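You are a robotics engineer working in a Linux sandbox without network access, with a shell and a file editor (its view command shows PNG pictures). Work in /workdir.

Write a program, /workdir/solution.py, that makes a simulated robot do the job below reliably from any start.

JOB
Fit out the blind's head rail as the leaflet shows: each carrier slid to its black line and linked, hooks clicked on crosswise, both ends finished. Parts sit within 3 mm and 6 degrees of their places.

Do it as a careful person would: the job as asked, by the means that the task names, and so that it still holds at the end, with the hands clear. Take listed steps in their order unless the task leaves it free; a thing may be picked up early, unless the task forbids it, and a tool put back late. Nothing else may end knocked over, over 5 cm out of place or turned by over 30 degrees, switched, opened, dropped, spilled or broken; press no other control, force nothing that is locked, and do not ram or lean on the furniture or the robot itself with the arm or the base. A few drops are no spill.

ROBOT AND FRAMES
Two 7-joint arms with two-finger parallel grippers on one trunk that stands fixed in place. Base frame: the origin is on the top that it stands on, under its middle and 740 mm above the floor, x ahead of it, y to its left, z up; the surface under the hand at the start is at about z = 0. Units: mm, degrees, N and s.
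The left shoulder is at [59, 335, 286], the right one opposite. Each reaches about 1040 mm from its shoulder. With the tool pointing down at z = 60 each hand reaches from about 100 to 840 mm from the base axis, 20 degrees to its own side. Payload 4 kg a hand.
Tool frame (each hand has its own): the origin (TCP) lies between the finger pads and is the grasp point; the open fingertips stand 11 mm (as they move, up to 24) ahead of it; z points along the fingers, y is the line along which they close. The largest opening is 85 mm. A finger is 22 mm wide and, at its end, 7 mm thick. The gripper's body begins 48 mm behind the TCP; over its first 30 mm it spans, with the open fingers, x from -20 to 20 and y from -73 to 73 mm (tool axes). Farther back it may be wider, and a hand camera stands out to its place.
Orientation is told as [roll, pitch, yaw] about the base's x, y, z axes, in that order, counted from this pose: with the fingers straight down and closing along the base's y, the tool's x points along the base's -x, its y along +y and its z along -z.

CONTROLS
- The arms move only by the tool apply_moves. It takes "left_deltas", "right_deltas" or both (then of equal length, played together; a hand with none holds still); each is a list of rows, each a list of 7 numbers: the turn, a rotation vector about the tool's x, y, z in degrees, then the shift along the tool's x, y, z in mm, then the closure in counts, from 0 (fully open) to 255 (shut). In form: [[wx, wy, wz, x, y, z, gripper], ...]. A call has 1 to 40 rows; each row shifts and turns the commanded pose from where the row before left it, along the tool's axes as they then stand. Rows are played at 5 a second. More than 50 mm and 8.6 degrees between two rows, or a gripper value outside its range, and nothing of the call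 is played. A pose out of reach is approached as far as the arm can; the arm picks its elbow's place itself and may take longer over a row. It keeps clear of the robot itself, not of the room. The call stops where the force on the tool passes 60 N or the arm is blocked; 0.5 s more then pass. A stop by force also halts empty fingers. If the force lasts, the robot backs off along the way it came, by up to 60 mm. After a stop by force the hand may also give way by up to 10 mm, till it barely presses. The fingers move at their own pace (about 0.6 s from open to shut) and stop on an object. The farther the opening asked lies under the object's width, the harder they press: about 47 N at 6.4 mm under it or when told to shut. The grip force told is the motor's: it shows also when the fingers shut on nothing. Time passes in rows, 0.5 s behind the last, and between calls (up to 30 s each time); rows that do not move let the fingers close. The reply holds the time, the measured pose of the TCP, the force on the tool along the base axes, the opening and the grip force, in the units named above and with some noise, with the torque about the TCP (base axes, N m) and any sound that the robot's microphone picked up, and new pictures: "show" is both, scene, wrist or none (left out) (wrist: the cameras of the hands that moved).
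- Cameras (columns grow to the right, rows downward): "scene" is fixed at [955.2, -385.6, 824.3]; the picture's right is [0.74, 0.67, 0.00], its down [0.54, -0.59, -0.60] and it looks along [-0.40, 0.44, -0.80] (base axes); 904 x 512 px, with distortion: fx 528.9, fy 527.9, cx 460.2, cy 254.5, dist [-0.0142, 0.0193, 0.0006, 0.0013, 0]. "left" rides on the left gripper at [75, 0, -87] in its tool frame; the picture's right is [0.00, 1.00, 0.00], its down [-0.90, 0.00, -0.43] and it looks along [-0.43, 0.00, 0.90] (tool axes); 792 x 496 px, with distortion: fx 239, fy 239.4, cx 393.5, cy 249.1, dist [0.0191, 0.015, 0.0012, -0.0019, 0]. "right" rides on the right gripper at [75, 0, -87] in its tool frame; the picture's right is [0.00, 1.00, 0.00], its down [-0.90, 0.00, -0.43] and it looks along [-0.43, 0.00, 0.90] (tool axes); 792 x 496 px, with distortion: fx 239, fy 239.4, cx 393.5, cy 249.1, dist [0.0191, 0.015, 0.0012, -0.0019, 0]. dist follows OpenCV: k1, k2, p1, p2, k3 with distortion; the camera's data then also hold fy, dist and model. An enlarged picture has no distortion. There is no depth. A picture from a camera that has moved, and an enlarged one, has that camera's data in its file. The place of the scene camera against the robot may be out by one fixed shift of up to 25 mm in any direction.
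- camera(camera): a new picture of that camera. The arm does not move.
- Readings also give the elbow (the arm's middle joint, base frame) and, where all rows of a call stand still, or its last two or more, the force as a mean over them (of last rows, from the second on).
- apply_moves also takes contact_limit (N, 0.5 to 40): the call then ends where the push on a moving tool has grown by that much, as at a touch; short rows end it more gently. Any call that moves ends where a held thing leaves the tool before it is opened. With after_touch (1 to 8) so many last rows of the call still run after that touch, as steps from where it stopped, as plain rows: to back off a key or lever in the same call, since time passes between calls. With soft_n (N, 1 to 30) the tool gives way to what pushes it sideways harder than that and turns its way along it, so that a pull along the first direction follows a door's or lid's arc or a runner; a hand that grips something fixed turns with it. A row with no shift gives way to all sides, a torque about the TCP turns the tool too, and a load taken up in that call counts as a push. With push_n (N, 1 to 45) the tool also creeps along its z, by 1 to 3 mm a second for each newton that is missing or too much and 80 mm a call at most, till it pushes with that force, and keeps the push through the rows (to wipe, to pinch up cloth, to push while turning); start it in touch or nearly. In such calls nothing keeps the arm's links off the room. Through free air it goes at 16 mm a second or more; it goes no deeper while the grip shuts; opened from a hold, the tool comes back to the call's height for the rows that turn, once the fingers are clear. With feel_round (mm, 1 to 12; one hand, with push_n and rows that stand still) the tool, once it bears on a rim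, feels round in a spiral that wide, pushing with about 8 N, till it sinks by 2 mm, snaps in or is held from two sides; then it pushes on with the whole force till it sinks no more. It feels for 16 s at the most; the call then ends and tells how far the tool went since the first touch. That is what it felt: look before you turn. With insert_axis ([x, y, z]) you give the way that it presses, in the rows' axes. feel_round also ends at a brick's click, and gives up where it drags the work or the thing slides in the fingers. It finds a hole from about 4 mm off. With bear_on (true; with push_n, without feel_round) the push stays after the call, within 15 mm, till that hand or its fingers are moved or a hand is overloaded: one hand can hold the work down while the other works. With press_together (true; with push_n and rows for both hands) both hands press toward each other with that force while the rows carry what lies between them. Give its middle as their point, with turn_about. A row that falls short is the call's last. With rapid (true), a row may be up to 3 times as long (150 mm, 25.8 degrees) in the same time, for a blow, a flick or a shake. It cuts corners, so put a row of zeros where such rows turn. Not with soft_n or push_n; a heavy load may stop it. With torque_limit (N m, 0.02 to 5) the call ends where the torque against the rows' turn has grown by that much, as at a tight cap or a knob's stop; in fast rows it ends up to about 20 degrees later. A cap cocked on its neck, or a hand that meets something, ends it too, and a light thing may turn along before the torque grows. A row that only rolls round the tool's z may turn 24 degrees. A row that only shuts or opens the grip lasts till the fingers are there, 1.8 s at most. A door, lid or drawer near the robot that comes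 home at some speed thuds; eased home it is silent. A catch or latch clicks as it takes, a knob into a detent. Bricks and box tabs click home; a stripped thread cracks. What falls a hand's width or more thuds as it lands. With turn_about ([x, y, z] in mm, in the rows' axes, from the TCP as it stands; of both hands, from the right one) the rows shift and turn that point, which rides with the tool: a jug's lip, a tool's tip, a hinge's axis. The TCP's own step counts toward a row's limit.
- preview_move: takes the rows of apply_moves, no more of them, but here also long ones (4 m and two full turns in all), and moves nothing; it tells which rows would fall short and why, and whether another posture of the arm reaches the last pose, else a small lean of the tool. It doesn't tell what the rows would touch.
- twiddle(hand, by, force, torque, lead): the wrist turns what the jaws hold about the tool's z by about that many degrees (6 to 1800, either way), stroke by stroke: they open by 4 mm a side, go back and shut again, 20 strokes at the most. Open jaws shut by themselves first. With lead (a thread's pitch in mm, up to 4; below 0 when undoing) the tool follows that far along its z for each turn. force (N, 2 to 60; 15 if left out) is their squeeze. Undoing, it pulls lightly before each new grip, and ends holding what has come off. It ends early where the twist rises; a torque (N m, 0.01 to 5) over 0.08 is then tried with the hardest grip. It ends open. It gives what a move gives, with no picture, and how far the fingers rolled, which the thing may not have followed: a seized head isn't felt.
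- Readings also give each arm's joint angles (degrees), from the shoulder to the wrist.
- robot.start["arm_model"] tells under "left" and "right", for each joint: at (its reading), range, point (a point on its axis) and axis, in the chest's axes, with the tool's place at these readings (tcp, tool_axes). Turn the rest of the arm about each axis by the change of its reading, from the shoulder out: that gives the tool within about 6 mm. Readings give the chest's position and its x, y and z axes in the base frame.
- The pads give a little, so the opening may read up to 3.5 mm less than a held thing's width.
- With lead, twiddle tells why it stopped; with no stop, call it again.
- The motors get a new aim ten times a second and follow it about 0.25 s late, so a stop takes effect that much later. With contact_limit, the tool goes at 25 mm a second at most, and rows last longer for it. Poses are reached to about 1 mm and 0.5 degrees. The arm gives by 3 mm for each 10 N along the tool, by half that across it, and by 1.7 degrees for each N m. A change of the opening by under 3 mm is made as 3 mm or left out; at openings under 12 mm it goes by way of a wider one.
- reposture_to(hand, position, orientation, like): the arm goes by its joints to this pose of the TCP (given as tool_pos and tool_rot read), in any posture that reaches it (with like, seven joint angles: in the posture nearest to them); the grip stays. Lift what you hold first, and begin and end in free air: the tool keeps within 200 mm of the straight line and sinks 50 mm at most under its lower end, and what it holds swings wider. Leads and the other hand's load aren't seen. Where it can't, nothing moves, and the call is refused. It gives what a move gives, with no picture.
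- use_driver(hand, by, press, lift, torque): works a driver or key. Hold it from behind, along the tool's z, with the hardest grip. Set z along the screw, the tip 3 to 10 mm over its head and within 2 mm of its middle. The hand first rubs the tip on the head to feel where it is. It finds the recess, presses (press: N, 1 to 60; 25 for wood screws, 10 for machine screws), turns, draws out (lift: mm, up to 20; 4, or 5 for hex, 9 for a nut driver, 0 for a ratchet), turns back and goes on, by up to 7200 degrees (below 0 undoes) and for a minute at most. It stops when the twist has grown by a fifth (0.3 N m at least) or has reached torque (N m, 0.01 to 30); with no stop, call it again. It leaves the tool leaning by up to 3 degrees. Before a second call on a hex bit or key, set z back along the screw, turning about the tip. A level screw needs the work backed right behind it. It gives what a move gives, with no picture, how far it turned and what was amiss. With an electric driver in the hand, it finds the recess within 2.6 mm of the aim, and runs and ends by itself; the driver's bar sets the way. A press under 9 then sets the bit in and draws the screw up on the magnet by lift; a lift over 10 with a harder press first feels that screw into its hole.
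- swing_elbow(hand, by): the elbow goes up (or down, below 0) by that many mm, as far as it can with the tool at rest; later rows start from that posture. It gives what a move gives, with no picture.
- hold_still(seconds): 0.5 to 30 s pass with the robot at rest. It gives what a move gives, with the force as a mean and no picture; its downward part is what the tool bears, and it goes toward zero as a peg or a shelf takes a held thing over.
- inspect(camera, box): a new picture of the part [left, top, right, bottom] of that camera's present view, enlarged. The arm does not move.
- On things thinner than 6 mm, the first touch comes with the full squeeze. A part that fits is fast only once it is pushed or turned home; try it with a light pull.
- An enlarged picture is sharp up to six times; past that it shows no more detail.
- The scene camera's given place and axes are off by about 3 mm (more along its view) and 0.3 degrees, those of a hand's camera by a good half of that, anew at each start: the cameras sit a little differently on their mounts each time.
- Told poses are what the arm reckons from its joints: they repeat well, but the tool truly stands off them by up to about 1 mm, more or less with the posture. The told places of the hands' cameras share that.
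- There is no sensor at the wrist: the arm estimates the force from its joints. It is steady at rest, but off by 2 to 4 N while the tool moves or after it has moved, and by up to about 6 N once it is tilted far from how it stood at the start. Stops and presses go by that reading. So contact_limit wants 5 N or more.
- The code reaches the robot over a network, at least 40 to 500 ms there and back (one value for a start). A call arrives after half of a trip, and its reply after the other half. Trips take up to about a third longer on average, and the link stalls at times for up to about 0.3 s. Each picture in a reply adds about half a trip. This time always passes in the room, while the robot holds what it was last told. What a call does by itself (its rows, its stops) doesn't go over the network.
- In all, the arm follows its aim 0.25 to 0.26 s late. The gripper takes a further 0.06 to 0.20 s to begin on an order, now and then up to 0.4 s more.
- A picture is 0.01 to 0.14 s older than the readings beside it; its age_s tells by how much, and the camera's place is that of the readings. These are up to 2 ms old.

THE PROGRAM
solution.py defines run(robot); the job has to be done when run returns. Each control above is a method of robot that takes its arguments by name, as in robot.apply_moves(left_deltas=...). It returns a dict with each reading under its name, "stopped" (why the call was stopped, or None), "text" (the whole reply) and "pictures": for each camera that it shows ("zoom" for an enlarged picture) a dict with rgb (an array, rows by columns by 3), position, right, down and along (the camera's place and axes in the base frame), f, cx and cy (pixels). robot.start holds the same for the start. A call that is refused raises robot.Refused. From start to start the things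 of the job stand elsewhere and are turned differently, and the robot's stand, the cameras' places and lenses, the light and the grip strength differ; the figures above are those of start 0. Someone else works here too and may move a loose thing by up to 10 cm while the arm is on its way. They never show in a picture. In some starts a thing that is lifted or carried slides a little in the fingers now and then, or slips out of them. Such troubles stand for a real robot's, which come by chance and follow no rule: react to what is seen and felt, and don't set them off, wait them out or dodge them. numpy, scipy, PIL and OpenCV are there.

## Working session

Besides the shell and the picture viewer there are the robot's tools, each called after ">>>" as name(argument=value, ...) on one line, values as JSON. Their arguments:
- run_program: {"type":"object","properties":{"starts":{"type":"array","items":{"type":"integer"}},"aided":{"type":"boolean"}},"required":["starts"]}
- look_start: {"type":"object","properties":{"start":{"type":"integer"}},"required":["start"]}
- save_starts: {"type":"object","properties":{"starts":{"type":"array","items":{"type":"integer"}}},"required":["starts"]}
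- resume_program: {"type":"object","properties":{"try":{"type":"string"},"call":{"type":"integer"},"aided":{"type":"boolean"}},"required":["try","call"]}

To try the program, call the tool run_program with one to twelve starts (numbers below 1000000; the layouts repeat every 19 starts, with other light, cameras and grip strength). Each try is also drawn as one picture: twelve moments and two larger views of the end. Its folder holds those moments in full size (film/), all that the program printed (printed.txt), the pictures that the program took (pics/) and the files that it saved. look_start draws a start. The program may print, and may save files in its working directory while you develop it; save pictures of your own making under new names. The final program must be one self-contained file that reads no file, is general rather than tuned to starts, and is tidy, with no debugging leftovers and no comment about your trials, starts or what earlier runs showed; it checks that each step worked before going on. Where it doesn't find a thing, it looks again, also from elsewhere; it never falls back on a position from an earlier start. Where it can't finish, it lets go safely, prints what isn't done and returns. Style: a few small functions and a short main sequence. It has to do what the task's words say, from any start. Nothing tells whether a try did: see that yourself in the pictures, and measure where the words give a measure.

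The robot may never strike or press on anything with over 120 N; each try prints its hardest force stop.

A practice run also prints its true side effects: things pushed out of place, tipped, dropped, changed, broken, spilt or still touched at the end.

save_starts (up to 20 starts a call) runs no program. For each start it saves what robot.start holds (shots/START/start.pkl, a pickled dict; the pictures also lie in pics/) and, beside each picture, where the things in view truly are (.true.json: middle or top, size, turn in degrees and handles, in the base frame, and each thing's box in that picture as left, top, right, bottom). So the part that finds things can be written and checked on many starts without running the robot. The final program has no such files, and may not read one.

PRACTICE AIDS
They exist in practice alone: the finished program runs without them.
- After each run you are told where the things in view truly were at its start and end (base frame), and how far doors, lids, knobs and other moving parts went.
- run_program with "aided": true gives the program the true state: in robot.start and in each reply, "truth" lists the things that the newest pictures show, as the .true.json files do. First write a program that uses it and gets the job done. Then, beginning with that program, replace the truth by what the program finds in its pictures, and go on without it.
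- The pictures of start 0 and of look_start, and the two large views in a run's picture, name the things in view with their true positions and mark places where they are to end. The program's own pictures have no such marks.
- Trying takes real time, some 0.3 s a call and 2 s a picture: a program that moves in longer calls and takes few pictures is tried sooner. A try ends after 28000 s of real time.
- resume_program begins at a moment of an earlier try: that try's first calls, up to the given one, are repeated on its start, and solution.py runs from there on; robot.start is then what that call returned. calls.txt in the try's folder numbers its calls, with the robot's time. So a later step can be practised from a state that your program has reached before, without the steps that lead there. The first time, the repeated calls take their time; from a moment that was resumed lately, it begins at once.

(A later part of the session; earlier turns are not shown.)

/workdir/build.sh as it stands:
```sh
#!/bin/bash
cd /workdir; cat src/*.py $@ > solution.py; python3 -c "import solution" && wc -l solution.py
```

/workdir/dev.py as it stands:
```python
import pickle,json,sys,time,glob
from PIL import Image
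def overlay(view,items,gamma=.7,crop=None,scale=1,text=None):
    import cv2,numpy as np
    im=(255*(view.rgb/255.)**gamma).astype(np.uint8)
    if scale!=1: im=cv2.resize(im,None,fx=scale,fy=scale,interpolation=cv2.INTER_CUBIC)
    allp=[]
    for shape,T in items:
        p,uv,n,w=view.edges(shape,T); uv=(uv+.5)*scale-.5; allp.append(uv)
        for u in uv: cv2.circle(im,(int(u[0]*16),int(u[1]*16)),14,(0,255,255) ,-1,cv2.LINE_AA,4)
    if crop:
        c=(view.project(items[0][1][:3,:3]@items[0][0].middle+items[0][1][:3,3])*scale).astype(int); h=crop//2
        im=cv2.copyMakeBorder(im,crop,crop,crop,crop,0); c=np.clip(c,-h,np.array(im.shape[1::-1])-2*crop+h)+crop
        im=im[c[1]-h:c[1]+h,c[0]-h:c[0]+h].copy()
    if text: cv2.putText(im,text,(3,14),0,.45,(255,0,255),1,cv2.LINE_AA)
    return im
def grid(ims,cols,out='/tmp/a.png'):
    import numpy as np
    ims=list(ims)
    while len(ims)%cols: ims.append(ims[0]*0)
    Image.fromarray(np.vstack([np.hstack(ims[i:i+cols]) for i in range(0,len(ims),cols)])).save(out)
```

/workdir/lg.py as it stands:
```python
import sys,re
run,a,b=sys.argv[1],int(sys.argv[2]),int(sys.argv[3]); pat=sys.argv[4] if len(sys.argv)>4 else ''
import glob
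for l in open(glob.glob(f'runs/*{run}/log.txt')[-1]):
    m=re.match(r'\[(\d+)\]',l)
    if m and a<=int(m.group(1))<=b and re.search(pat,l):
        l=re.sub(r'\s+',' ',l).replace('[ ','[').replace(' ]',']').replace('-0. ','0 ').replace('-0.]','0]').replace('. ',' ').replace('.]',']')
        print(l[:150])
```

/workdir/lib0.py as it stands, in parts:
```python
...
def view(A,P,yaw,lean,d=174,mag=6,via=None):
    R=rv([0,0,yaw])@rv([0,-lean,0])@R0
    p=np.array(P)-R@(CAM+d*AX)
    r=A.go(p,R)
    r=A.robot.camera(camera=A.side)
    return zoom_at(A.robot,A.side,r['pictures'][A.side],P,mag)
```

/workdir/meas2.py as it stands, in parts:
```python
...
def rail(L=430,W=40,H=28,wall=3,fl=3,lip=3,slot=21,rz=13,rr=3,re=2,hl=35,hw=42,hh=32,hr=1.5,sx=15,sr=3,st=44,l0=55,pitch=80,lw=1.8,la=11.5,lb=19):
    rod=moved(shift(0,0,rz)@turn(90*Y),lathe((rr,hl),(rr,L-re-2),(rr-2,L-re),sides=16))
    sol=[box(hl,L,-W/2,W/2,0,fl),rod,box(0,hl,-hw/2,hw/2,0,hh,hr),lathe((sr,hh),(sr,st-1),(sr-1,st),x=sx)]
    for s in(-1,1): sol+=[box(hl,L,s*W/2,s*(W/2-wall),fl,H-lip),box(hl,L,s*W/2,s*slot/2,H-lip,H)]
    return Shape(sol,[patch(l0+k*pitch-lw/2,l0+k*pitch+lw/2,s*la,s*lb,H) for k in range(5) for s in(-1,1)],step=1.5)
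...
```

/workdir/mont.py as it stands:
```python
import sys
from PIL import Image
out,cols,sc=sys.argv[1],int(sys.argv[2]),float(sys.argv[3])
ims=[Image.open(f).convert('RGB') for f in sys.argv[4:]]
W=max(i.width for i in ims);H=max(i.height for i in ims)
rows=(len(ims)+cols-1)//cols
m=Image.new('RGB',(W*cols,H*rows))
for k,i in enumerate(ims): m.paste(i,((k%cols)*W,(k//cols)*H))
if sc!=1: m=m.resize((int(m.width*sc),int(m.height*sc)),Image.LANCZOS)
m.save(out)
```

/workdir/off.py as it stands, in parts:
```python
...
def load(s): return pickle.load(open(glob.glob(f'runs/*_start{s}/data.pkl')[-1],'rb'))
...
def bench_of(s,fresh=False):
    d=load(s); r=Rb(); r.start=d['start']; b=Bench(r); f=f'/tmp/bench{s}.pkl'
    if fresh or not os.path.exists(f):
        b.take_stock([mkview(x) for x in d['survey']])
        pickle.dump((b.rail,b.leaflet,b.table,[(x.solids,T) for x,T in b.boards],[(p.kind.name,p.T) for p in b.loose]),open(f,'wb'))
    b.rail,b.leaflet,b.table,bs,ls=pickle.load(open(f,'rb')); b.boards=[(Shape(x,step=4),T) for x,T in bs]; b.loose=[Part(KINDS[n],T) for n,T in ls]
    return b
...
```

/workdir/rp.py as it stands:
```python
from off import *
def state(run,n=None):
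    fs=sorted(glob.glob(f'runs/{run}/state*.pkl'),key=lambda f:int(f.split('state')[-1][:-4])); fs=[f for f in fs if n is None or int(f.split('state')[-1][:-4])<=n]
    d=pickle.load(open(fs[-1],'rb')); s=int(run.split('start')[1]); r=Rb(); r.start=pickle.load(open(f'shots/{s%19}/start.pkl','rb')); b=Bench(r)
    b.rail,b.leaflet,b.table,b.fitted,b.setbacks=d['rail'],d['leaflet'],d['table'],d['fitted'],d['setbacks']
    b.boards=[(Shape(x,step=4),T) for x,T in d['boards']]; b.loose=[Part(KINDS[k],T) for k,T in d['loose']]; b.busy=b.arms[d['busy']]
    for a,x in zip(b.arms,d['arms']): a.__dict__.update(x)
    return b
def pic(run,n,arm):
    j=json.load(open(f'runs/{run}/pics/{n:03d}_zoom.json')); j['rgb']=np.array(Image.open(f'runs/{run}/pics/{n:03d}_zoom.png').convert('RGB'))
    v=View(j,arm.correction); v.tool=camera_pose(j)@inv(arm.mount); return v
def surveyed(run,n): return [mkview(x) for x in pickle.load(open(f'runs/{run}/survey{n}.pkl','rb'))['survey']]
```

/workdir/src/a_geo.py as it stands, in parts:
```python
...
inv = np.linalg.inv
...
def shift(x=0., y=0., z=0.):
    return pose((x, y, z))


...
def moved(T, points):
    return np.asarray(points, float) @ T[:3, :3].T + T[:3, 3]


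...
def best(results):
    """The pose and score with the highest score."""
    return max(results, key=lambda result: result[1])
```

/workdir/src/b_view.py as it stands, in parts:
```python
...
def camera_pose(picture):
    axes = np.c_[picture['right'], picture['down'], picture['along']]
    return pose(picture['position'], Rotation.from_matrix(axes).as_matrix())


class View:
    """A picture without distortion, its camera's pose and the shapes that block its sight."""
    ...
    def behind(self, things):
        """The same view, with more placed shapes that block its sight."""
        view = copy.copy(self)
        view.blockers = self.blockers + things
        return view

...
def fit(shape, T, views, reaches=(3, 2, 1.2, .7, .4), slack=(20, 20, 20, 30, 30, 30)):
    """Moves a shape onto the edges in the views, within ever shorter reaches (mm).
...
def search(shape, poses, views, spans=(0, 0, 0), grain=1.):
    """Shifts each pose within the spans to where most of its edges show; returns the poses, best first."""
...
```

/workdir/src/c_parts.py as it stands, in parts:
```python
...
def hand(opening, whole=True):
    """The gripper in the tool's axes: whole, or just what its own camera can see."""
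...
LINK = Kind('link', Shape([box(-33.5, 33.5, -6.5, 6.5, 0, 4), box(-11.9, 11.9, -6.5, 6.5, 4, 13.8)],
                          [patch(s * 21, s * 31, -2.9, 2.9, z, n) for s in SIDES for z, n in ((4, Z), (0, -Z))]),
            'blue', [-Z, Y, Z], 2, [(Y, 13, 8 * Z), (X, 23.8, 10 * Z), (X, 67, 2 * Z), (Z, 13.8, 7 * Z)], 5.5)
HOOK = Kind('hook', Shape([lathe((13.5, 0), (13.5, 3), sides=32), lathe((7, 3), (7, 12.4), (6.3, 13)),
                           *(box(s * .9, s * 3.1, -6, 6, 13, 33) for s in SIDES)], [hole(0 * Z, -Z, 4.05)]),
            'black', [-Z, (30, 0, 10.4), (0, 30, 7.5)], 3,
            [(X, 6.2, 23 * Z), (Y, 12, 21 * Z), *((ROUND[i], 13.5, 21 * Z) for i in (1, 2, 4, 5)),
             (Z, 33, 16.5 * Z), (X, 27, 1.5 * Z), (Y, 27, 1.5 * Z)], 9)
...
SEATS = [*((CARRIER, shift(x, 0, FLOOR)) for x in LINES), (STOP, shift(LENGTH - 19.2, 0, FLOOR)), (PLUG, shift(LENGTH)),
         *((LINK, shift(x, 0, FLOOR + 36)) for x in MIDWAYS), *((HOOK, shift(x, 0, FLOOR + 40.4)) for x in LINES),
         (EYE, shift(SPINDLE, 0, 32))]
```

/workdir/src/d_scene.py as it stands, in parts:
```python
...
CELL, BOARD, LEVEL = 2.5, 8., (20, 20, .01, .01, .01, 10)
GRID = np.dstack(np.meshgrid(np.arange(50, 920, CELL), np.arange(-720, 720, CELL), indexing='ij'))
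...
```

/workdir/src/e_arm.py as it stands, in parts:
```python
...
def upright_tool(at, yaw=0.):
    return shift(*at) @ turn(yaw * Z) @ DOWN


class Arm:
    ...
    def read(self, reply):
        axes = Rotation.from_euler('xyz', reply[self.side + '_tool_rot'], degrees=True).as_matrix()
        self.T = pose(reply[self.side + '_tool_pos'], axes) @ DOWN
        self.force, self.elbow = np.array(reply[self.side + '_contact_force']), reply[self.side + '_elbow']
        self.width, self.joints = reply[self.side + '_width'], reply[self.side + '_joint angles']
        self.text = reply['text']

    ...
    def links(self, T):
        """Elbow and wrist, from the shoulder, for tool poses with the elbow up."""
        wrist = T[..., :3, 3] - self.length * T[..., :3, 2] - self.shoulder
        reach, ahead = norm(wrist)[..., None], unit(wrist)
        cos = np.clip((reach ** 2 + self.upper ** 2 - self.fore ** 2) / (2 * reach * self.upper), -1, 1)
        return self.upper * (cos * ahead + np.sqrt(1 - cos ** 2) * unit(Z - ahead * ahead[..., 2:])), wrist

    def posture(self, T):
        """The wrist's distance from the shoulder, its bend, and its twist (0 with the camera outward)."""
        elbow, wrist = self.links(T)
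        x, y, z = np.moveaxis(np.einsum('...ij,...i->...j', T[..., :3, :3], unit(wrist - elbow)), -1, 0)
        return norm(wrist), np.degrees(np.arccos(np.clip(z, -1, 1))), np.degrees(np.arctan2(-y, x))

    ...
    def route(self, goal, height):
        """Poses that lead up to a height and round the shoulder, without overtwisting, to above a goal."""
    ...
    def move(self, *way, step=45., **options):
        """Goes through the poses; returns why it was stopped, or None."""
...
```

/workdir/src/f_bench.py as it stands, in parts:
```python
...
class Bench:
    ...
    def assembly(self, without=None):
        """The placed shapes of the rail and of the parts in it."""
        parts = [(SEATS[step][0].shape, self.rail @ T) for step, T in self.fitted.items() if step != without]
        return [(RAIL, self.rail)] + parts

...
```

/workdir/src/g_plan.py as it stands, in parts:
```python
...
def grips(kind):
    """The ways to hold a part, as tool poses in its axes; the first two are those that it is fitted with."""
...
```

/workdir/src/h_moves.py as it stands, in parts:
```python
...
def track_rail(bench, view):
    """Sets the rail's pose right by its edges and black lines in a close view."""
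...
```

```bash
cd /workdir; python3 lg.py 022_start96 286 345 | grep -v -E "fingers|^\[(31[4-9]|32[0-9])" | cut -c1-125; python3 lg.py 022_start96 405 419 'plan|seen|neigh|TROU'; python3 lg.py 022_start96 485 496 | cut -c1-125; ls runs/022_start96 | grep -E "_(30[0-9]|49[0-9])_"
```

```text
[286] fit rail 0.89 [0.1 -0.5 0 0 0 0.1] 
[286] fit plug 0.54 [0.1 -0.6 0 0 0 0] in rail [432.6 -0.6 0] 
[287] r [416.4 236 30.5] e [-0.3 0 -0.3] 0.4 F [-3.8 2.2 -1.4] w 0.0 p [676 67 148] 
[288] fit rail 0.9 [-1.6 0.1 0 0 0 0] 
[288] fit plug 0.73 [0.5 0 0 0 0 0] in rail [429.5 0 0] 
[289] r [416.8 241.1 35.9] e [0.2 0.1 0.1] 0.1 F [-4 0.1 -0.7] w 0.0 p [682 69 148] 
[289] DO_STEP 7 
[289] plan link [578.9 -245.3 13.8] right cost 1.2 w 13 tilt 2 -> FINAL 0 crowd 0.7 0.6s 
[290] r [549 -191.1 120.4] e [0.1 -0.8 1.6] 0.3 F [-3 2 -1.4] w 0.0 p [530 53 16] 
[292] r [547.7 -300.5 119.1] e [-1.2 -0.2 0.3] 0.3 F [-2.4 0.3 -0.6] w 0.0 p [511 51 4] 
[293] seen link 0.8 [579.7 -246.1 14.7] was [578.9 -245.3 13.8] tilt 1 low 7.4 
[293] plan link [579.7 -246.1 14.7] right cost 0.8 w 13 tilt 1 -> FINAL 0 crowd 0.3 0.1s 
[295] r [580 -244.9 111.7] e [-0.4 0.7 -0.3] 0.3 F [-1 0.4 0.2] w 22.0 p [551 56 88] 
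[296] r [580.2 -245.4 65.2] e [-0.2 0.2 -0.1] 0.2 F [-3.1 0.5 0.3] w 22.0 p [542 50 88] 
[297] r [579.4 -245.1 35] e [-0.6 0.8 -0.3] 0.2 F [-3 0.3 -0.1] w 22.0 p [537 46 88] 
[299] r [418.3 -121.7 144.3] e [-0.4 0.3 0.3] 0.1 F [-2.4 -0.6 -0.3] w 12.7 p [452 48 -60] DROP 50 
[300] r [418.6 -122.1 98.5] e [-0.1 -0.1 -0.2] 0.2 F [-2.6 0.2 1.2] w 12.7 p [437 41 -60] DROP 51 
[301] fit link 0.86 [-0.1 0.1 0 0 0 0] in rail [95.4 -0.6 71.2] 
[301] fit link 0.88 [-0.5 0.1 3.4 0 0.4 0] in rail [95 -0.6 70.6] 
[301] fit rail 0.75 [0.7 -0.9 0 0 0 0] 
[302] r [420.1 -120.8 83.1] e [0.4 0.4 0.4] 0.2 F [-2.5 0.9 -0.3] w 12.7 p [435 38 -59] DROP 51 
[303] r [419.7 -120.9 70.3] e [0 0.3 2.6] 0.4 F [-2.6 0.3 5.4] w 12.7 p [432 36 -59] DROP 50 
[304] r [419.4 -121.4 97] e [-0.3 -0.2 -1.7] 0.3 F [-4.9 2.1 -1.3] w 12.7 p [435 40 -60] DROP 52 
[305] fit link 0.85 [0 0 0 0 0.1 0] in rail [95.4 -0.8 69.5] 
[305] fit link 0.85 [-0.6 0 3.2 0 0.8 0] in rail [94.9 -0.8 68.7] 
[305] fit rail 0.79 [0 -0.2 0 0 0 0] 
[306] r [419.5 -121.5 82.2] e [-0.3 -0.3 -0.5] 0.2 F [-3.9 -0.8 -1] w 12.7 p [432 38 -60] DROP 52 
[307] r [420.4 -120.9 70.4] e [0.6 0.3 2.7] 0.2 F [-3.5 -0.9 1.3] w 12.7 p [430 36 -60] DROP 53 STOP the force on the tool ch
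[308] r [420.4 -120.7 70.3] e [0.6 0.5 2.6] 0.2 F [-3.7 -0.6 7.3] w 12.7 p [430 36 -60] DROP 52 
[309] r [420.1 -120.8 98.5] e [0.3 0.4 -0.2] 0.2 F [-1.5 0.4 -0.8] w 12.7 p [437 40 -60] DROP 51 
[310] fit link 0.86 [0 0 0 0 0.1 0] in rail [96.1 -1.1 70.8] 
[310] fit link 0.88 [-0.5 0 3.3 0 0.7 0] in rail [95.7 -1.2 70.1] 
[310] fit rail 0.8 [0.1 0.2 0 0 0 0.1] 
[311] r [419.5 -121.4 82.3] e [-0.1 -0.3 -0.4] 0.1 F [-1.6 1 -0.8] w 12.7 p [432 38 -60] DROP 50 
[312] r [420.1 -121.2 70.3] e [0.5 -0.1 2.6] 0.5 F [-2.2 -0.1 4.5] w 12.7 p [431 36 -59] DROP 50 
[313] r [419.6 -120.9 96.4] e [0 0.2 -2.3] 0.5 F [-1.7 0.7 -1.2] w 12.7 p [436 40 -61] DROP 51 
[313] TROUBLE do_step the link does not go onto its pin 
[313] MAKE_SAFE 
[333] r [305.3 -274 335.2] e [-0.1 0.1 0.2] 0.1 F [-4.3 0.1 0.4] w 85.2 p [440 79 14] 
[336] stock [420.3 -218.1] [('li', 614, -303, 11), ('li', 669, -201, 9), ('li', 583, -112, 8), ('li', 580, -244, 14), ('ey', 
[336] DO_STEP 7 
[336] plan link [580.1 -244.9 14.2] right cost 1.2 w 13 tilt 0 -> FINAL 0 crowd 0.4 0.1s 
[337] r [550.9 -300.2 118.6] e [0.8 -0.3 -0.6] 0.2 F [-3.2 2.6 -2.6] w 85.2 p [514 51 4] 
[339] r [550.4 -189.7 118.9] e [0.3 0.2 -0.3] 0.1 F [-0.8 0.1 -0.4] w 85.2 p [533 54 16] 
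[340] seen link 0.79 [580.7 -246.9 14.6] was [580.1 -244.9 14.2] tilt 1 low 7.5 
[340] plan link [580.7 -246.9 14.6] right cost 1.0 w 13 tilt 1 -> FINAL 0 crowd 0.3 0.1s 
[342] r [581.9 -247.3 112.1] e [0.8 -0.7 0.1] 0.1 F [-2.6 1.8 0.3] w 22.0 p [551 55 87] 
[343] r [580.9 -246.9 65.3] e [-0.2 -0.3 0] 0.1 F [-2.6 0.1 1] w 22.0 p [541 49 88] 
[344] r [580.8 -246.7 35.2] e [-0.1 0.1 -0.1] 0.1 F [-1.2 0.7 -0.7] w 22.0 p [536 45 88] 
[413] no plan 
[419] seen link 0.77 [586.4 -109.7 5.7] was [586.2 -109.9 4.7] tilt 180 low -1.3 
[419] no plan 
[419] TROUBLE do_step no way was found to take the link 
[485] r [536.6 -48 129.2] e [0.1 -0.6 -0.3] 0.3 F [-2 1.8 -0.8] w 22.0 p [579 60 1] 
[487] r [592 -143.2 129.3] e [0.5 -0.6 -0.2] 0.3 F [-3.4 0.7 0.7] w 22.0 p [588 61 -10] 
[488] seen hook 0.7 [588.7 -80.1 24.3] was [590 -80 24.5] tilt 1 low 7.6 
[488] plan hook [588.7 -80.1 24.3] right cost 0.6 w 6.2 tilt 1 -> FINAL 0 crowd 0.0 0.3s 
[489] fingers 15.2 14.9 [-3.3 0.6 0.7] 
[490] r [589.1 -79.5 111.7] e [0.2 0.1 -0.3] 0.2 F [-2.5 0.2 -0.3] w 14.9 p [607 63 1] 
[491] r [588.8 -79.6 76.5] e [-0.1 0 -0.3] 0.2 F [-3.6 0.5 -0.8] w 14.9 p [599 58 1] 
[492] r [588.8 -80.2 46.3] e [0 -0.3 -0.5] 0.3 F [-2.9 -0.5 -2.1] w 14.9 p [595 55 0] 
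[493] fingers 0 6.5 [-2 0.4 -1.4] 
[494] r [420.6 -161.7 143.8] e [-0.3 -0.1 -0.2] 0.3 F [-2.2 1.6 -0.2] w 6.5 p [435 46 25] 
[495] r [421.2 -161.4 114.3] e [0.3 0.2 -0.3] 0.2 F [-4.3 1.4 -0.4] w 6.5 p [425 41 25] 
[496] fit hook 0.74 [0 0.5 0.1 0 0 0] in rail [54.1 -0.6 75.3] 
[496] fit hook 0.75 [0 1.8 0.9 -2 0 0] in rail [54.1 0.7 72.2] 
[496] fit rail 0.76 [-0.9 0.9 0 0 0 -0.2] 
[496] fit carrier 0.32 [-2.1 -5.3 0 0 0 0] in rail [53.2 -5.3 3.1] 
[496] TROUBLE do_step a carrier is not at its line 
[496] MAKE_SAFE 
v114_301_link.jpg
v115_301_link.jpg
v116_301_rail.jpg
v117_305_link.jpg
v118_305_link.jpg
v119_305_rail.jpg
v153_496_hook.jpg
v154_496_hook.jpg
v155_496_rail.jpg
v156_496_carrier.jpg
```

```bash
cd /workdir/runs/022_start96; python3 ../../mont.py /tmp/m.jpg 2 0.9 v114_301_link.jpg v116_301_rail.jpg v153_496_hook.jpg v156_496_carrier.jpg; cd ../..;  python3 lg.py 022_start96 346 412 | grep -v -E "fingers|seen|plan" | grep -E "fit|STOP|heard|CHECK| 6[0-9]\.[0-9]\] | 7[0-9]\.[0-9]\] " | cut -c1-125 | head -50
```

```text
[348] fit link 0.78 [-0.7 0.1 0.1 0 -0.1 0] in rail [94.9 -0.5 71] 
[348] fit link 0.79 [-1.3 0.1 3.1 0 0.3 0] in rail [94.3 -0.5 70.1] 
[348] fit rail 0.71 [1.2 0 0 0 0 -0.4] 
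[350] r [420.2 -120.7 70.4] e [0.4 -0.1 2.8] 0.1 F [-2.6 1.5 -1.9] w 12.7 p [431 36 -60] STOP the force on the tool changed b
[351] r [419.9 -120.3 69.6] e [0.1 0.3 2] 0.1 F [-3.3 0.7 3] w 12.7 p [431 36 -59] 
[352] r [420 -120.1 66.4] e [0.1 0.3 -0.3] 0.2 F [-2.2 -0.9 3.5] w 12.7 p [430 35 -60] 
[353] r [420 -120.1 66.3] e [0.1 0.2 2.2] 0.3 F [-3.4 -2 7.7] w 12.7 p [429 35 -60] 
[354] r [420.1 -120 66.3] e [0.2 0.3 4.7] 0.3 F [-5.6 -2.1 14.7] w 12.7 p [430 35 -60] 
[355] r [420 -119.9 66.3] e [0.1 0.4 7.2] 0.3 F [-4.8 -2.6 18.9] w 12.7 p [429 35 -60] 
[356] r [420.1 -119.8 66.2] e [0.2 0.5 9.6] 0.3 F [-7 -2.8 25.6] w 12.7 p [430 35 -60] 
[357] r [420.2 -119.7 66.2] e [0.3 0.6 12.1] 0.3 F [-7.9 -3.4 30.3] w 12.7 p [430 35 -60] 
[358] r [420.1 -119.7 66.3] e [0.2 0.6 0.1] 0.3 F [-3 0.6 5.2] w 12.7 p [430 35 -60] 
[361] CHECK_SEAT 7 
[361] fit rail 0.75 [0.1 -0.1 0 0 0 0.1] 
[361] fit link 0.89 [0.8 -1.2 0 -0.1 -0.2 0] in rail [96.3 -1.2 39.1] 
[368] r [616.6 -301.8 65.1] e [0.1 0.1 -0.1] 0.3 F [-2.3 1 -3.5] w 21.7 p [572 54 94] 
[373] fit link 0.67 [-0.3 0.1 0 0 -0.1 0] in rail [176.6 -0.5 71.5] 
[373] fit link 0.77 [-1.7 0.1 2.1 0 0.7 0] in rail [175.2 -0.4 69.5] 
[373] fit rail 0.86 [-0.2 -0.4 0 0 0 0.1] 
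[375] r [419.5 -39.2 69.9] e [0.1 -0.2 0.3] 0.1 F [-3.3 1.7 -0.6] w 12.7 p [474 40 -52] 
[376] r [419.7 -39 67.8] e [0.3 0.1 0.6] 0.1 F [-2 0.5 -0.2] w 12.7 p [474 40 -52] 
[377] r [419.8 -38.8 67.5] e [0.3 0.3 2.6] 0.3 F [-2.8 -0.4 3.5] w 12.7 p [475 40 -52] 
[378] r [419.8 -38.6 67.3] e [0.1 0.3 2.8] 0.3 F [-3.7 -1.5 10] w 12.7 p [476 41 -51] 
[379] r [419.8 -38.5 67.3] e [0.1 0.4 5.3] 0.3 F [-4.6 -2.7 14.4] w 12.7 p [476 41 -51] 
[380] r [419.8 -38.4 67.1] e [0.1 0.5 7.6] 0.3 F [-5.9 -4 20.7] w 12.7 p [476 41 -51] 
[382] r [419.8 -38.2 67.2] e [0.1 0.7 0.2] 0.2 F [-2.7 -0.9 4.2] w 12.7 p [476 40 -52] 
[385] CHECK_SEAT 8 
[385] fit rail 0.92 [0.1 0 0 0 0 -0.1] 
[385] fit link 0.91 [1.2 -1 0 0 -0.2 0.2] in rail [177.7 -1 39.1] 
[396] r [680.5 -199.7 63.8] e [-0.6 -0.3 0.5] 0.1 F [-3.7 0.1 1.3] w 21.7 p [706 90 -1] 
[401] fit link 0.72 [0 0.1 0 0 0 0] in rail [257.6 -0.8 70] 
[401] fit link 0.78 [-0.6 0.1 2.7 0 -0.1 0] in rail [257.1 -0.8 68.8] 
[401] fit rail 0.92 [0.3 -0.6 0 0 0 0] 
[403] r [419.6 41.1 67.2] e [0.2 0 -0.5] 0.3 F [-4.2 1.2 -0.4] w 12.7 p [531 48 -44] 
[405] r [419.7 41.6 66.9] e [0.1 0.3 2.8] 0.1 F [-6.6 -0.1 7.2] w 12.7 p [531 48 -44] 
[406] r [419.5 41.7 66.5] e [-0.1 0.4 4.9] 0.1 F [-7.9 -1.6 12.8] w 12.7 p [530 47 -44] 
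[407] r [419.6 41.9 66.5] e [0 0.6 7.4] 0.1 F [-8.8 -2.6 16.4] w 12.7 p [531 47 -44] 
[408] r [419.7 42.1 66.5] e [0.1 0.8 9.9] 0.1 F [-10.2 -2.6 20.1] w 12.7 p [531 48 -44] 
[409] r [419.7 42.2 66.5] e [0.1 0.9 12.4] 0.1 F [-10.1 -2.8 25.1] w 12.7 p [531 48 -44] 
[410] r [419.6 42 66.7] e [0 0.7 0.2] 0.2 F [-5.3 2.4 3.2] w 12.7 p [530 47 -44] 
```

View /tmp/m.jpg

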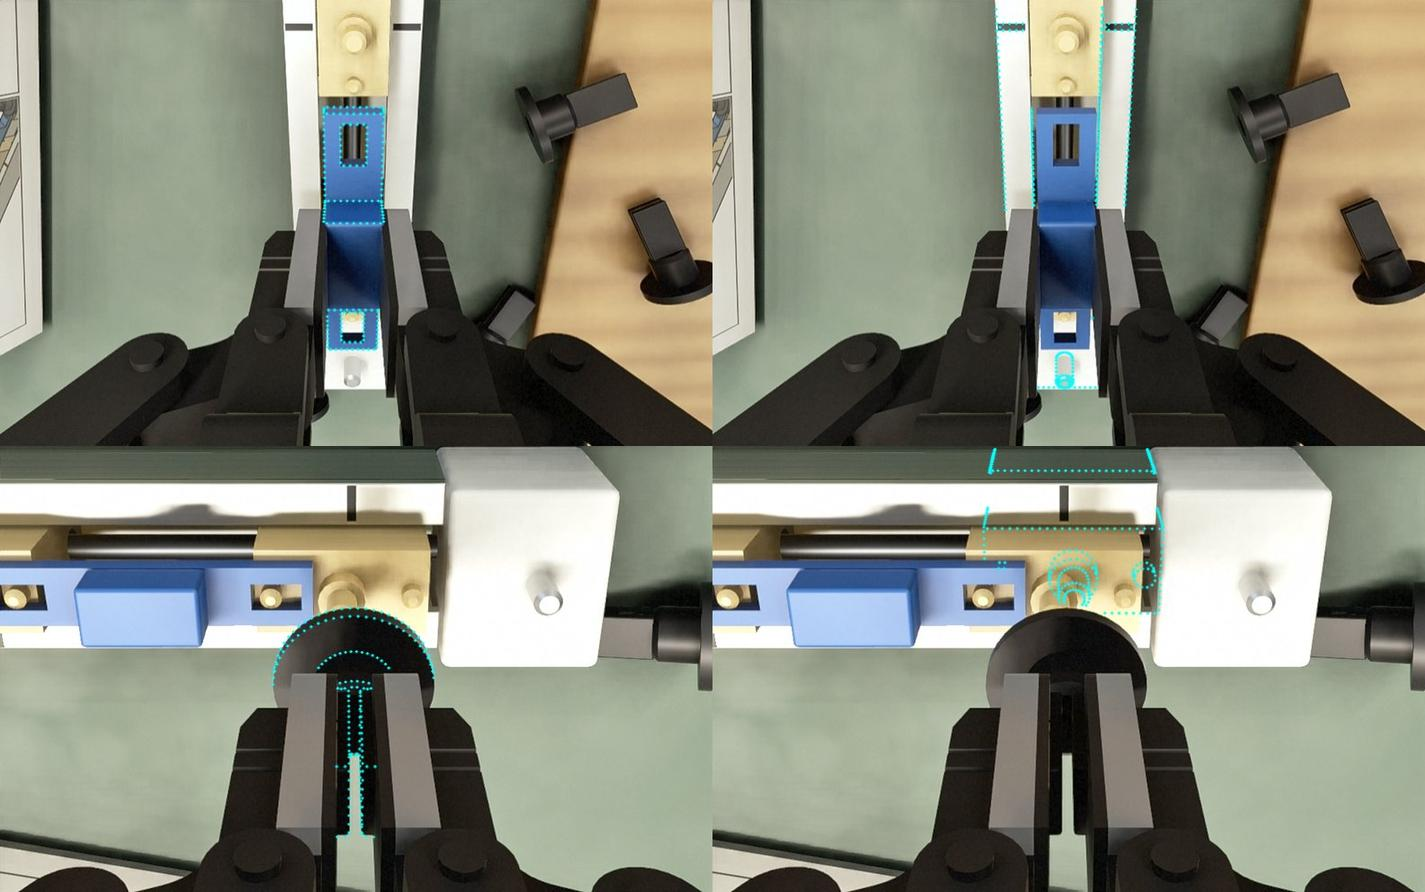

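```bash
cd /workdir; python3 lg.py 022_start96 520 530 | cut -c1-135; ls runs/022_start96 | grep -E "_(419|52[0-9])_"; cat runs/022_start96/calls.txt | sed -n '299,303p'; ls runs/022_start96/pics | grep zoom.png | sed -n '70,80p' | tr '\n' ' '; cd runs/022_start96;  python3 ../../mont.py /tmp/m.jpg 1 0.8 v*_419_look.jpg v*_52?_look.jpg
```

```text
[520] r [533.8 -48 124.2] e [-0.5 0.4 -0.7] 0.2 F [-2.3 2.7 1] w 85.2 p [575 59 1] 
[522] r [589.5 -144.2 124.8] e [0.2 -0.5 -0.1] 0.3 F [-3.4 1.1 -0.9] w 85.2 p [584 60 -10] 
[523] seen hook 0.72 [589.1 -81.1 24.5] was [587.8 -81 19.9] tilt 0 low 7.9 
[523] plan hook [589.1 -81.1 24.5] right cost 0.7 w 6.2 tilt 0 -> FINAL 0 crowd 0.0 0.3s 
[524] fingers 15.2 14.9 [-3.7 1.3 -0.8] 
[525] r [589 -80.9 111.9] e [-0.3 -0.1 -0.1] 0.2 F [-2.1 0.1 -1.3] w 14.9 p [606 63 0] 
[526] r [589.5 -80.7 76.6] e [0.2 0.1 -0.5] 0.2 F [-3.6 1.5 -0.5] w 14.9 p [600 58 -1] 
[527] r [589 -81.4 46.8] e [-0.1 -0.4 -0.3] 0.4 F [-1.7 -0.8 -0.1] w 14.9 p [595 55 0] 
[528] fingers 0 0.0 [-1.7 -0.8 0.1] 
[529] fingers 15.2 14.9 [-1.6 -0.8 0] 
[530] r [589.2 -80.6 77.6] e [0 0.2 0.6] 0.2 F [-2.9 -1.1 -1] w 14.9 p [600 58 0] 
[530] TROUBLE do_step the hook did not come between the fingers 
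[530] MAKE_SAFE 
[530] SURVEY 
v142_419_look.jpg
v157_523_look.jpg
299 526.0 s apply_moves
300 528.6 s apply_moves
301 528.7 s inspect
302 530.6 s apply_moves
303 532.0 s apply_moves
267_zoom.png 269_zoom.png 272_zoom.png 278_zoom.png 280_zoom.png 283_zoom.png 285_zoom.png 300_zoom.png 302_zoom.png 311_zoom.png 317_zoom.png 
```

View /tmp/m.jpg

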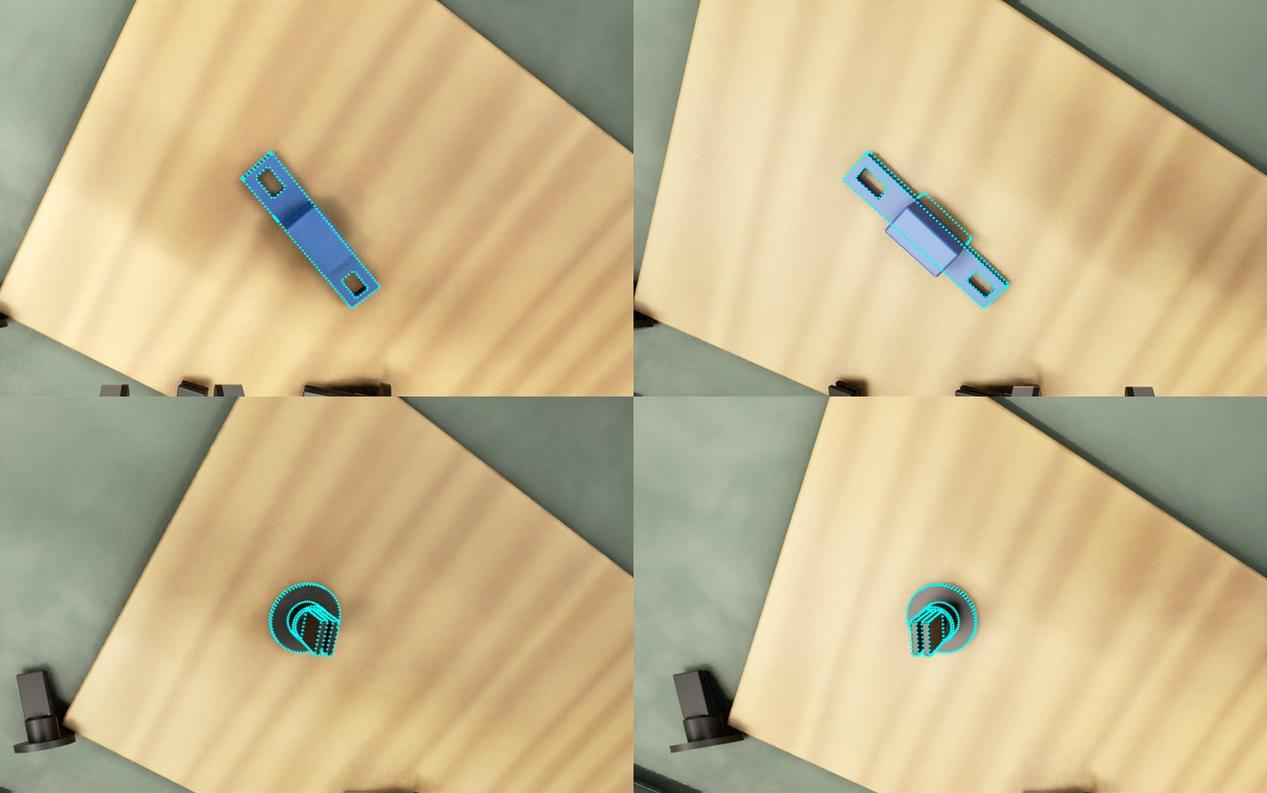

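```bash
cd /workdir; cat >> rp.py <<'EOF'
def zoom(run,call,arm,width=None):
    calls=[int(l.split()[0]) for l in open(f'runs/{run}/calls.txt') if 'inspect' in l]
    files=sorted(glob.glob(f'runs/{run}/pics/*_zoom.json'),key=lambda f:int(os.path.basename(f).split('_')[0]))
    assert len(calls)==len(files),(len(calls),len(files))
    f=files[calls.index(call)]; j=json.load(open(f)); j['rgb']=np.array(Image.open(f[:-4]+'png').convert('RGB'))
    arm.T=camera_pose(j)@inv(arm.mount); arm.width=width or arm.width
    return View(j,arm.correction).behind([(hand(round(arm.width),False),arm.T)])
EOF
cat > /tmp/t.py <<'EOF'
from rp import *
run='022_start96'
def along(b,view,step,span=8):
    shape=SEATS[step][0].shape; v=view.behind(b.assembly(step))
    poses=search(shape,[b.rail@shift(x)@b.fitted[step] for x in np.arange(-span,span+.1,.5)],[v],grain=.5)[:3]
    T,s=best(fit(shape,T,[v],(1.5,1,.7,.4),(9,.3,.1,.01,.01,.01)) for T in poses)
    return (inv(b.rail)@T)[:3,3],round(s,2)
for call,w,kind,st in((288,0.01,None,5),(301,12.7,LINK,1),(348,12.7,LINK,1),(361,22,None,1),(373,12.7,LINK,2),(385,22,None,2),(401,12.7,LINK,3),(496,6.5,HOOK,0),(560,6.5,HOOK,0),(595,6.5,HOOK,0)):
    b=state(run,call); arm=b.arms[1]; v=zoom(run,call,arm,w)
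    if kind: v=v.behind([(kind.shape,arm.T@inv(grips(kind)[0].T))])
    track_rail(b,v); print(call,st,along(b,v,st), along(b,v,1) if kind is HOOK else '')
EOF
PYTHONPATH=. python3 /tmp/t.py
```

```text
Traceback (most recent call last):
  File "/tmp/t.py", line 1, in <module>
    from rp import *
  File "/workdir/rp.py", line 1, in <module>
    from off import *
  File "/workdir/off.py", line 3, in <module>
    exec(''.join(open(f).read() for f in sorted(glob.glob('src/*.py'))))
    ~~~~^^^^^^^^^^^^^^^^^^^^^^^^^^^^^^^^^^^^^^^^^^^^^^^^^^^^^^^^^^^^^^^^
  File "<string>", line 7, in <module>
ModuleNotFoundError: No module named 'cv2'
```

```bash
cd /workdir; cp /tmp/t.py ta.py; python3 ta.py
```

```text
288 5 (array([410.78,   0.14,   3.1 ]), np.float64(0.87)) 
301 1 (array([137.65,  -0.01,   3.1 ]), np.float64(0.8)) 
348 1 (array([137.67,  -0.27,   3.1 ]), np.float64(0.8)) 
361 1 (array([138.06,  -0.26,   3.1 ]), np.float64(0.7)) 
373 2 (array([218.58,  -0.37,   3.1 ]), np.float64(0.8)) 
385 2 (array([218.94,  -0.36,   3.1 ]), np.float64(0.78)) 
401 3 (array([299.06,  -0.13,   3.1 ]), np.float64(0.81)) 
496 0 (array([57.07, -0.34,  3.08]), np.float64(0.79)) (array([138.21,  -0.06,   3.1 ]), np.float64(0.57))
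560 0 (array([57.12, -0.33,  3.08]), np.float64(0.83)) (array([138.32,  -0.07,   3.1 ]), np.float64(0.6))
595 0 (array([57.1 , -0.33,  3.09]), np.float64(0.79)) (array([138.33,  -0.05,   3.1 ]), np.float64(0.57))
```

```bash
cd /workdir; cat > /tmp/ex.py <<'EOF'
def extra(b):
    arm=b.arms[0]; r=arm.robot
    def show(t): print(t,arm.T[:3,3],np.round(arm.joints).astype(int),'drop %.0f'%(arm.links(arm.T)[0][2]+arm.shoulder[2]-arm.elbow[2]),'twist %.0f'%arm.posture(arm.T)[2], arm.text.split('\n')[0], [l for l in arm.text.split('\n') if ':' not in l[:22]][:1])
    def go(t,at,yaw):
        g=upright_tool(at,yaw); arm.move(*arm.route(g,112),g); show(t)
    def rep():
        arm.read(r.reposture_to(hand='left',position=[590,220,335],orientation=[0,0,180],like=[10,30,0,60,0,90,0])); arm.aim=upright_tool([590,220,335],180); show('reposture')
    def sw(): arm.read(r.swing_elbow(hand='left',by=200)); show('swing')
    show('start'); rep()
    go('near',[305,220,335],180); rep()
    go('park',[330,610,230],225)
    go('cross',[370,-190,112],90); sw()
    go('a',[580,160,112],250); sw()
    go('b',[425,-157,144],-90+180); sw()
    go('c',[580,160,112],30); sw()
    go('d',[425,240,112],-90); sw()
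    go('park',[330,610,230],225); sw()
    print(np.argwhere(b.table>0).min(0)*CELL+GRID[0,0],np.argwhere(b.table>0).max(0)*CELL+GRID[0,0])
EOF
python3 res.py 022_start81 96 0 0 /tmp/ex.py; cat > ta.py <<'EOF'
from off import *
for s in range(57,76):
    b=bench_of(s); w=np.argwhere(b.table>0); print(s%19,w.min(0)*CELL+GRID[0,0],w.max(0)*CELL+GRID[0,0],b.leaflet[:2,3].round(),round(np.degrees(np.arctan2(b.leaflet[1,0],b.leaflet[0,0]))), b.rail[:2,3].round(), moved(b.rail,[430,0,0])[:2].round())
EOF
python3 ta.py
```

```text
1410 solution.py
0 [ 137.5 -565. ] [715.  627.5] [368. -33.] 4 [418. 297.] [ 428. -132.]
1 [ 137.5 -567.5] [715.  627.5] [333.  -9.] -12 [ 420. -187.] [419. 243.]
2 [ 137.5 -562.5] [715. 625.] [350. -65.] 11 [ 430. -215.] [442. 215.]
3 [ 137.5 -515. ] [667.5 685. ] [327. 112.] -2 [ 373. -134.] [370. 296.]
4 [ 137.5 -565. ] [665. 630.] [292. -21.] 7 [ 359. -182.] [372. 248.]
5 [ 137.5 -617.5] [665.  577.5] [311.  62.] -1 [ 369. -236.] [369. 194.]
6 [ 135.  -512.5] [665.  677.5] [299.  21.] -6 [365. -93.] [363. 337.]
7 [ 135. -540.] [827.5 717.5] [356. 137.] -45 [462. 179.] [ 166. -133.]
8 [ 137.5 -465. ] [715.  717.5] [335.  42.] -6 [419. -86.] [420. 344.]
9 [ 135. -665.] [665. 530.] [310. -15.] 2 [368. 132.] [ 361. -298.]
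10 [ 137.5 -565. ] [715.  627.5] [349.  26.] -5 [ 406. -182.] [425. 248.]
11 [ 135. -565.] [715.  627.5] [339. -48.] -2 [416. 160.] [ 418. -270.]
12 [ 137.5 -615. ] [665.  572.5] [310.   6.] -1 [ 360. -227.] [374. 203.]
13 [ 135.  -567.5] [715. 625.] [355.  90.] 3 [ 420. -186.] [420. 244.]
14 [ 135. -565.] [715.  627.5] [336.  16.] -10 [ 421. -201.] [425. 229.]
15 [ 135. -665.] [665. 530.] [304.  29.] 4 [ 357. -283.] [369. 147.]
16 [ 135.  -667.5] [715. 525.] [342.   2.] 6 [ 416. -278.] [422. 152.]
17 [ 135. -715.] [667.5 477.5] [292. -73.] -1 [ 367. -348.] [366.  82.]
18 [ 137.5 -612.5] [665. 580.] [294.  55.] 1 [ 368. -240.] [356. 190.]
```

>>> resume_program(try="022_start81", call=96)

```text
start 81: the program ran to its end; ended at 249 s after 16 calls; force stops 0; side effects: none; picture: runs/024_start81/film.png
truly, at the start (base frame, mm): blind head rail middle [370.0, -20.0, 22.0], turned 90.0 degrees; slat carrier middle [635.0, 275.0, 28.0], turned 81.0 degrees; slat carrier middle [508.0, 188.0, 33.0], turned -78.0 degrees; slat carrier middle [452.0, 227.0, 33.0], turned 23.0 degrees; slat carrier middle [482.0, 310.0, 33.0], turned -136.0 degrees; slat carrier middle [576.0, 13.0, 30.0], turned 68.0 degrees; red end stop middle [638.0, 77.0, 7.0], turned -170.0 degrees; grey end plug middle [572.0, 215.0, 24.0], turned 90.0 degrees; blue spacer link middle [555.0, -302.0, 15.0], turned 95.0 degrees; blue spacer link middle [361.0, -319.0, 7.0], turned -175.0 degrees; blue spacer link middle [562.0, -191.0, 15.0], turned -115.0 degrees; blue spacer link middle [565.0, -110.0, 15.0], turned -148.0 degrees; black slat hook middle [498.0, -338.0, 25.0], turned 91.0 degrees; black slat hook middle [508.0, -236.0, 16.0], turned -6.0 degrees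; black slat hook middle [410.0, -223.0, 9.0], turned 98.0 degrees; black slat hook middle [442.0, -188.0, 8.0], turned -17.0 degrees
truly, at the end (base frame, mm): blind head rail middle [373.0, -66.0, 22.0], turned 89.0 degrees; slat carrier middle [635.0, 275.0, 28.0], turned 81.0 degrees; slat carrier middle [508.0, 188.0, 33.0], turned -78.0 degrees; slat carrier middle [452.0, 227.0, 33.0], turned 23.0 degrees; slat carrier middle [482.0, 310.0, 33.0], turned -136.0 degrees; slat carrier middle [372.0, -175.0, 28.0], turned -91.0 degrees; red end stop middle [638.0, 77.0, 7.0], turned -170.0 degrees; grey end plug middle [572.0, 215.0, 24.0], turned 90.0 degrees; blue spacer link middle [555.0, -302.0, 15.0], turned 95.0 degrees; blue spacer link middle [361.0, -319.0, 7.0], turned -175.0 degrees; blue spacer link middle [562.0, -191.0, 15.0], turned -115.0 degrees; blue spacer link middle [565.0, -110.0, 15.0], turned -148.0 degrees; black slat hook middle [498.0, -338.0, 25.0], turned 91.0 degrees; black slat hook middle [508.0, -236.0, 16.0], turned -6.0 degrees; black slat hook middle [410.0, -223.0, 9.0], turned 98.0 degrees; black slat hook middle [442.0, -188.0, 8.0], turned -17.0 degrees
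eposture [589.8 220.2 335.4] [16 32  9 57 -5 91 -8] drop 1 twist -12 clock: 203.0 []
near [305.1 220.1 334.5] [ 27  -6   2 107   0  79 -24] drop -0 twist -25 clock: 205.5 ["left joints allow a turn about the tool's z of: [200.0, -150.0]"]
reposture [589.9 220.5 334.5] [15 32  7 57 -4 91 -9] drop 1 twist -12 clock: 208.6 []
park [330.4 609.8 230. ] [-26  16  27 104  -8  62  10] drop 3 twist 1 clock: 212.4 ["left joints allow a turn about the tool's z of: [180.0, -250.0]"]
cross [ 421.6 -135.5  119.3] [ 47  48 -11  69  10  64  22] drop 1 twist 28 clock: 217.9 ['left hand out of reach, approached as far as the arm can: row 24 (row 24: the arm would meet the other arm; short by 7.0 mm and 1.0 degrees)']
swing [ 422.  -135.1  119.4] [ 46  48 -11  69  10  64  22] drop 1 twist 28 clock: 218.9 ['left hand out of reach, approached as far as the arm can: row 1']
a [580.3 176.8 111.8] [ 31  44  27  83 -22  59 -71] drop 11 twist -88 clock: 224.0 ["left joints allow a turn about the tool's z of: [300.0, -130.0]"]
swing [580.4 176.8 111.8] [ 28  43  21  83 -18  58 -74] drop 6 twist -88 clock: 225.2 ['left hand out of reach, approached as far as the arm can: row 1']
b [ 435.5 -144.2  141.5] [ 44  49 -16  63  14  69  24] drop 4 twist 32 clock: 230.3 ['left hand out of reach, approached as far as the arm can: row 22 (row 22: the arm would meet the other arm; short by 14.0 mm and 6.0 degrees)']
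swing [ 435.5 -144.2  141.5] [ 44  49 -16  63  14  69  24] drop 3 twist 32 clock: 231.3 ['left hand out of reach, approached as far as the arm can: row 1']
c [575.3 165.7 111. ] [ -1  47 -34  81  28  60 111] drop 23 twist 131 clock: 234.2 ["left joints allow a turn about the tool's z of: [80.0, -350.0]"]
swing [575.1 165.6 111.2] [  6  44 -19  82  16  57 119] drop 8 twist 131 clock: 235.7 ['left hand out of reach, approached as far as the arm can: row 1']
d [423.6 240.6 111.9] [ 48  31  47 118 -32  45 -71] drop 22 twist -105 clock: 242.8 ["left joints allow a turn about the tool's z of: [350.0, -140.0]"]
swing [423.8 240.7 112.1] [ 35  26  29 117 -19  40 -84] drop 7 twist -105 clock: 244.3 ['left hand out of reach, approached as far as the arm can: row 1']
park [328.3 610.  230.4] [-24  16  29 104  -9  62  10] drop 4 twist 1 clock: 247.6 ["left joints allow a turn about the tool's z of: [180.0, -250.0]"]
swing [328.7 609.7 230.5] [-24  16  29 104  -9  62  10] drop 4 twist 1 clock: 248.6 ['left hand out of reach, approached as far as the arm can: row 1']
[ 125.  -612.5] [665.  587.5]
```

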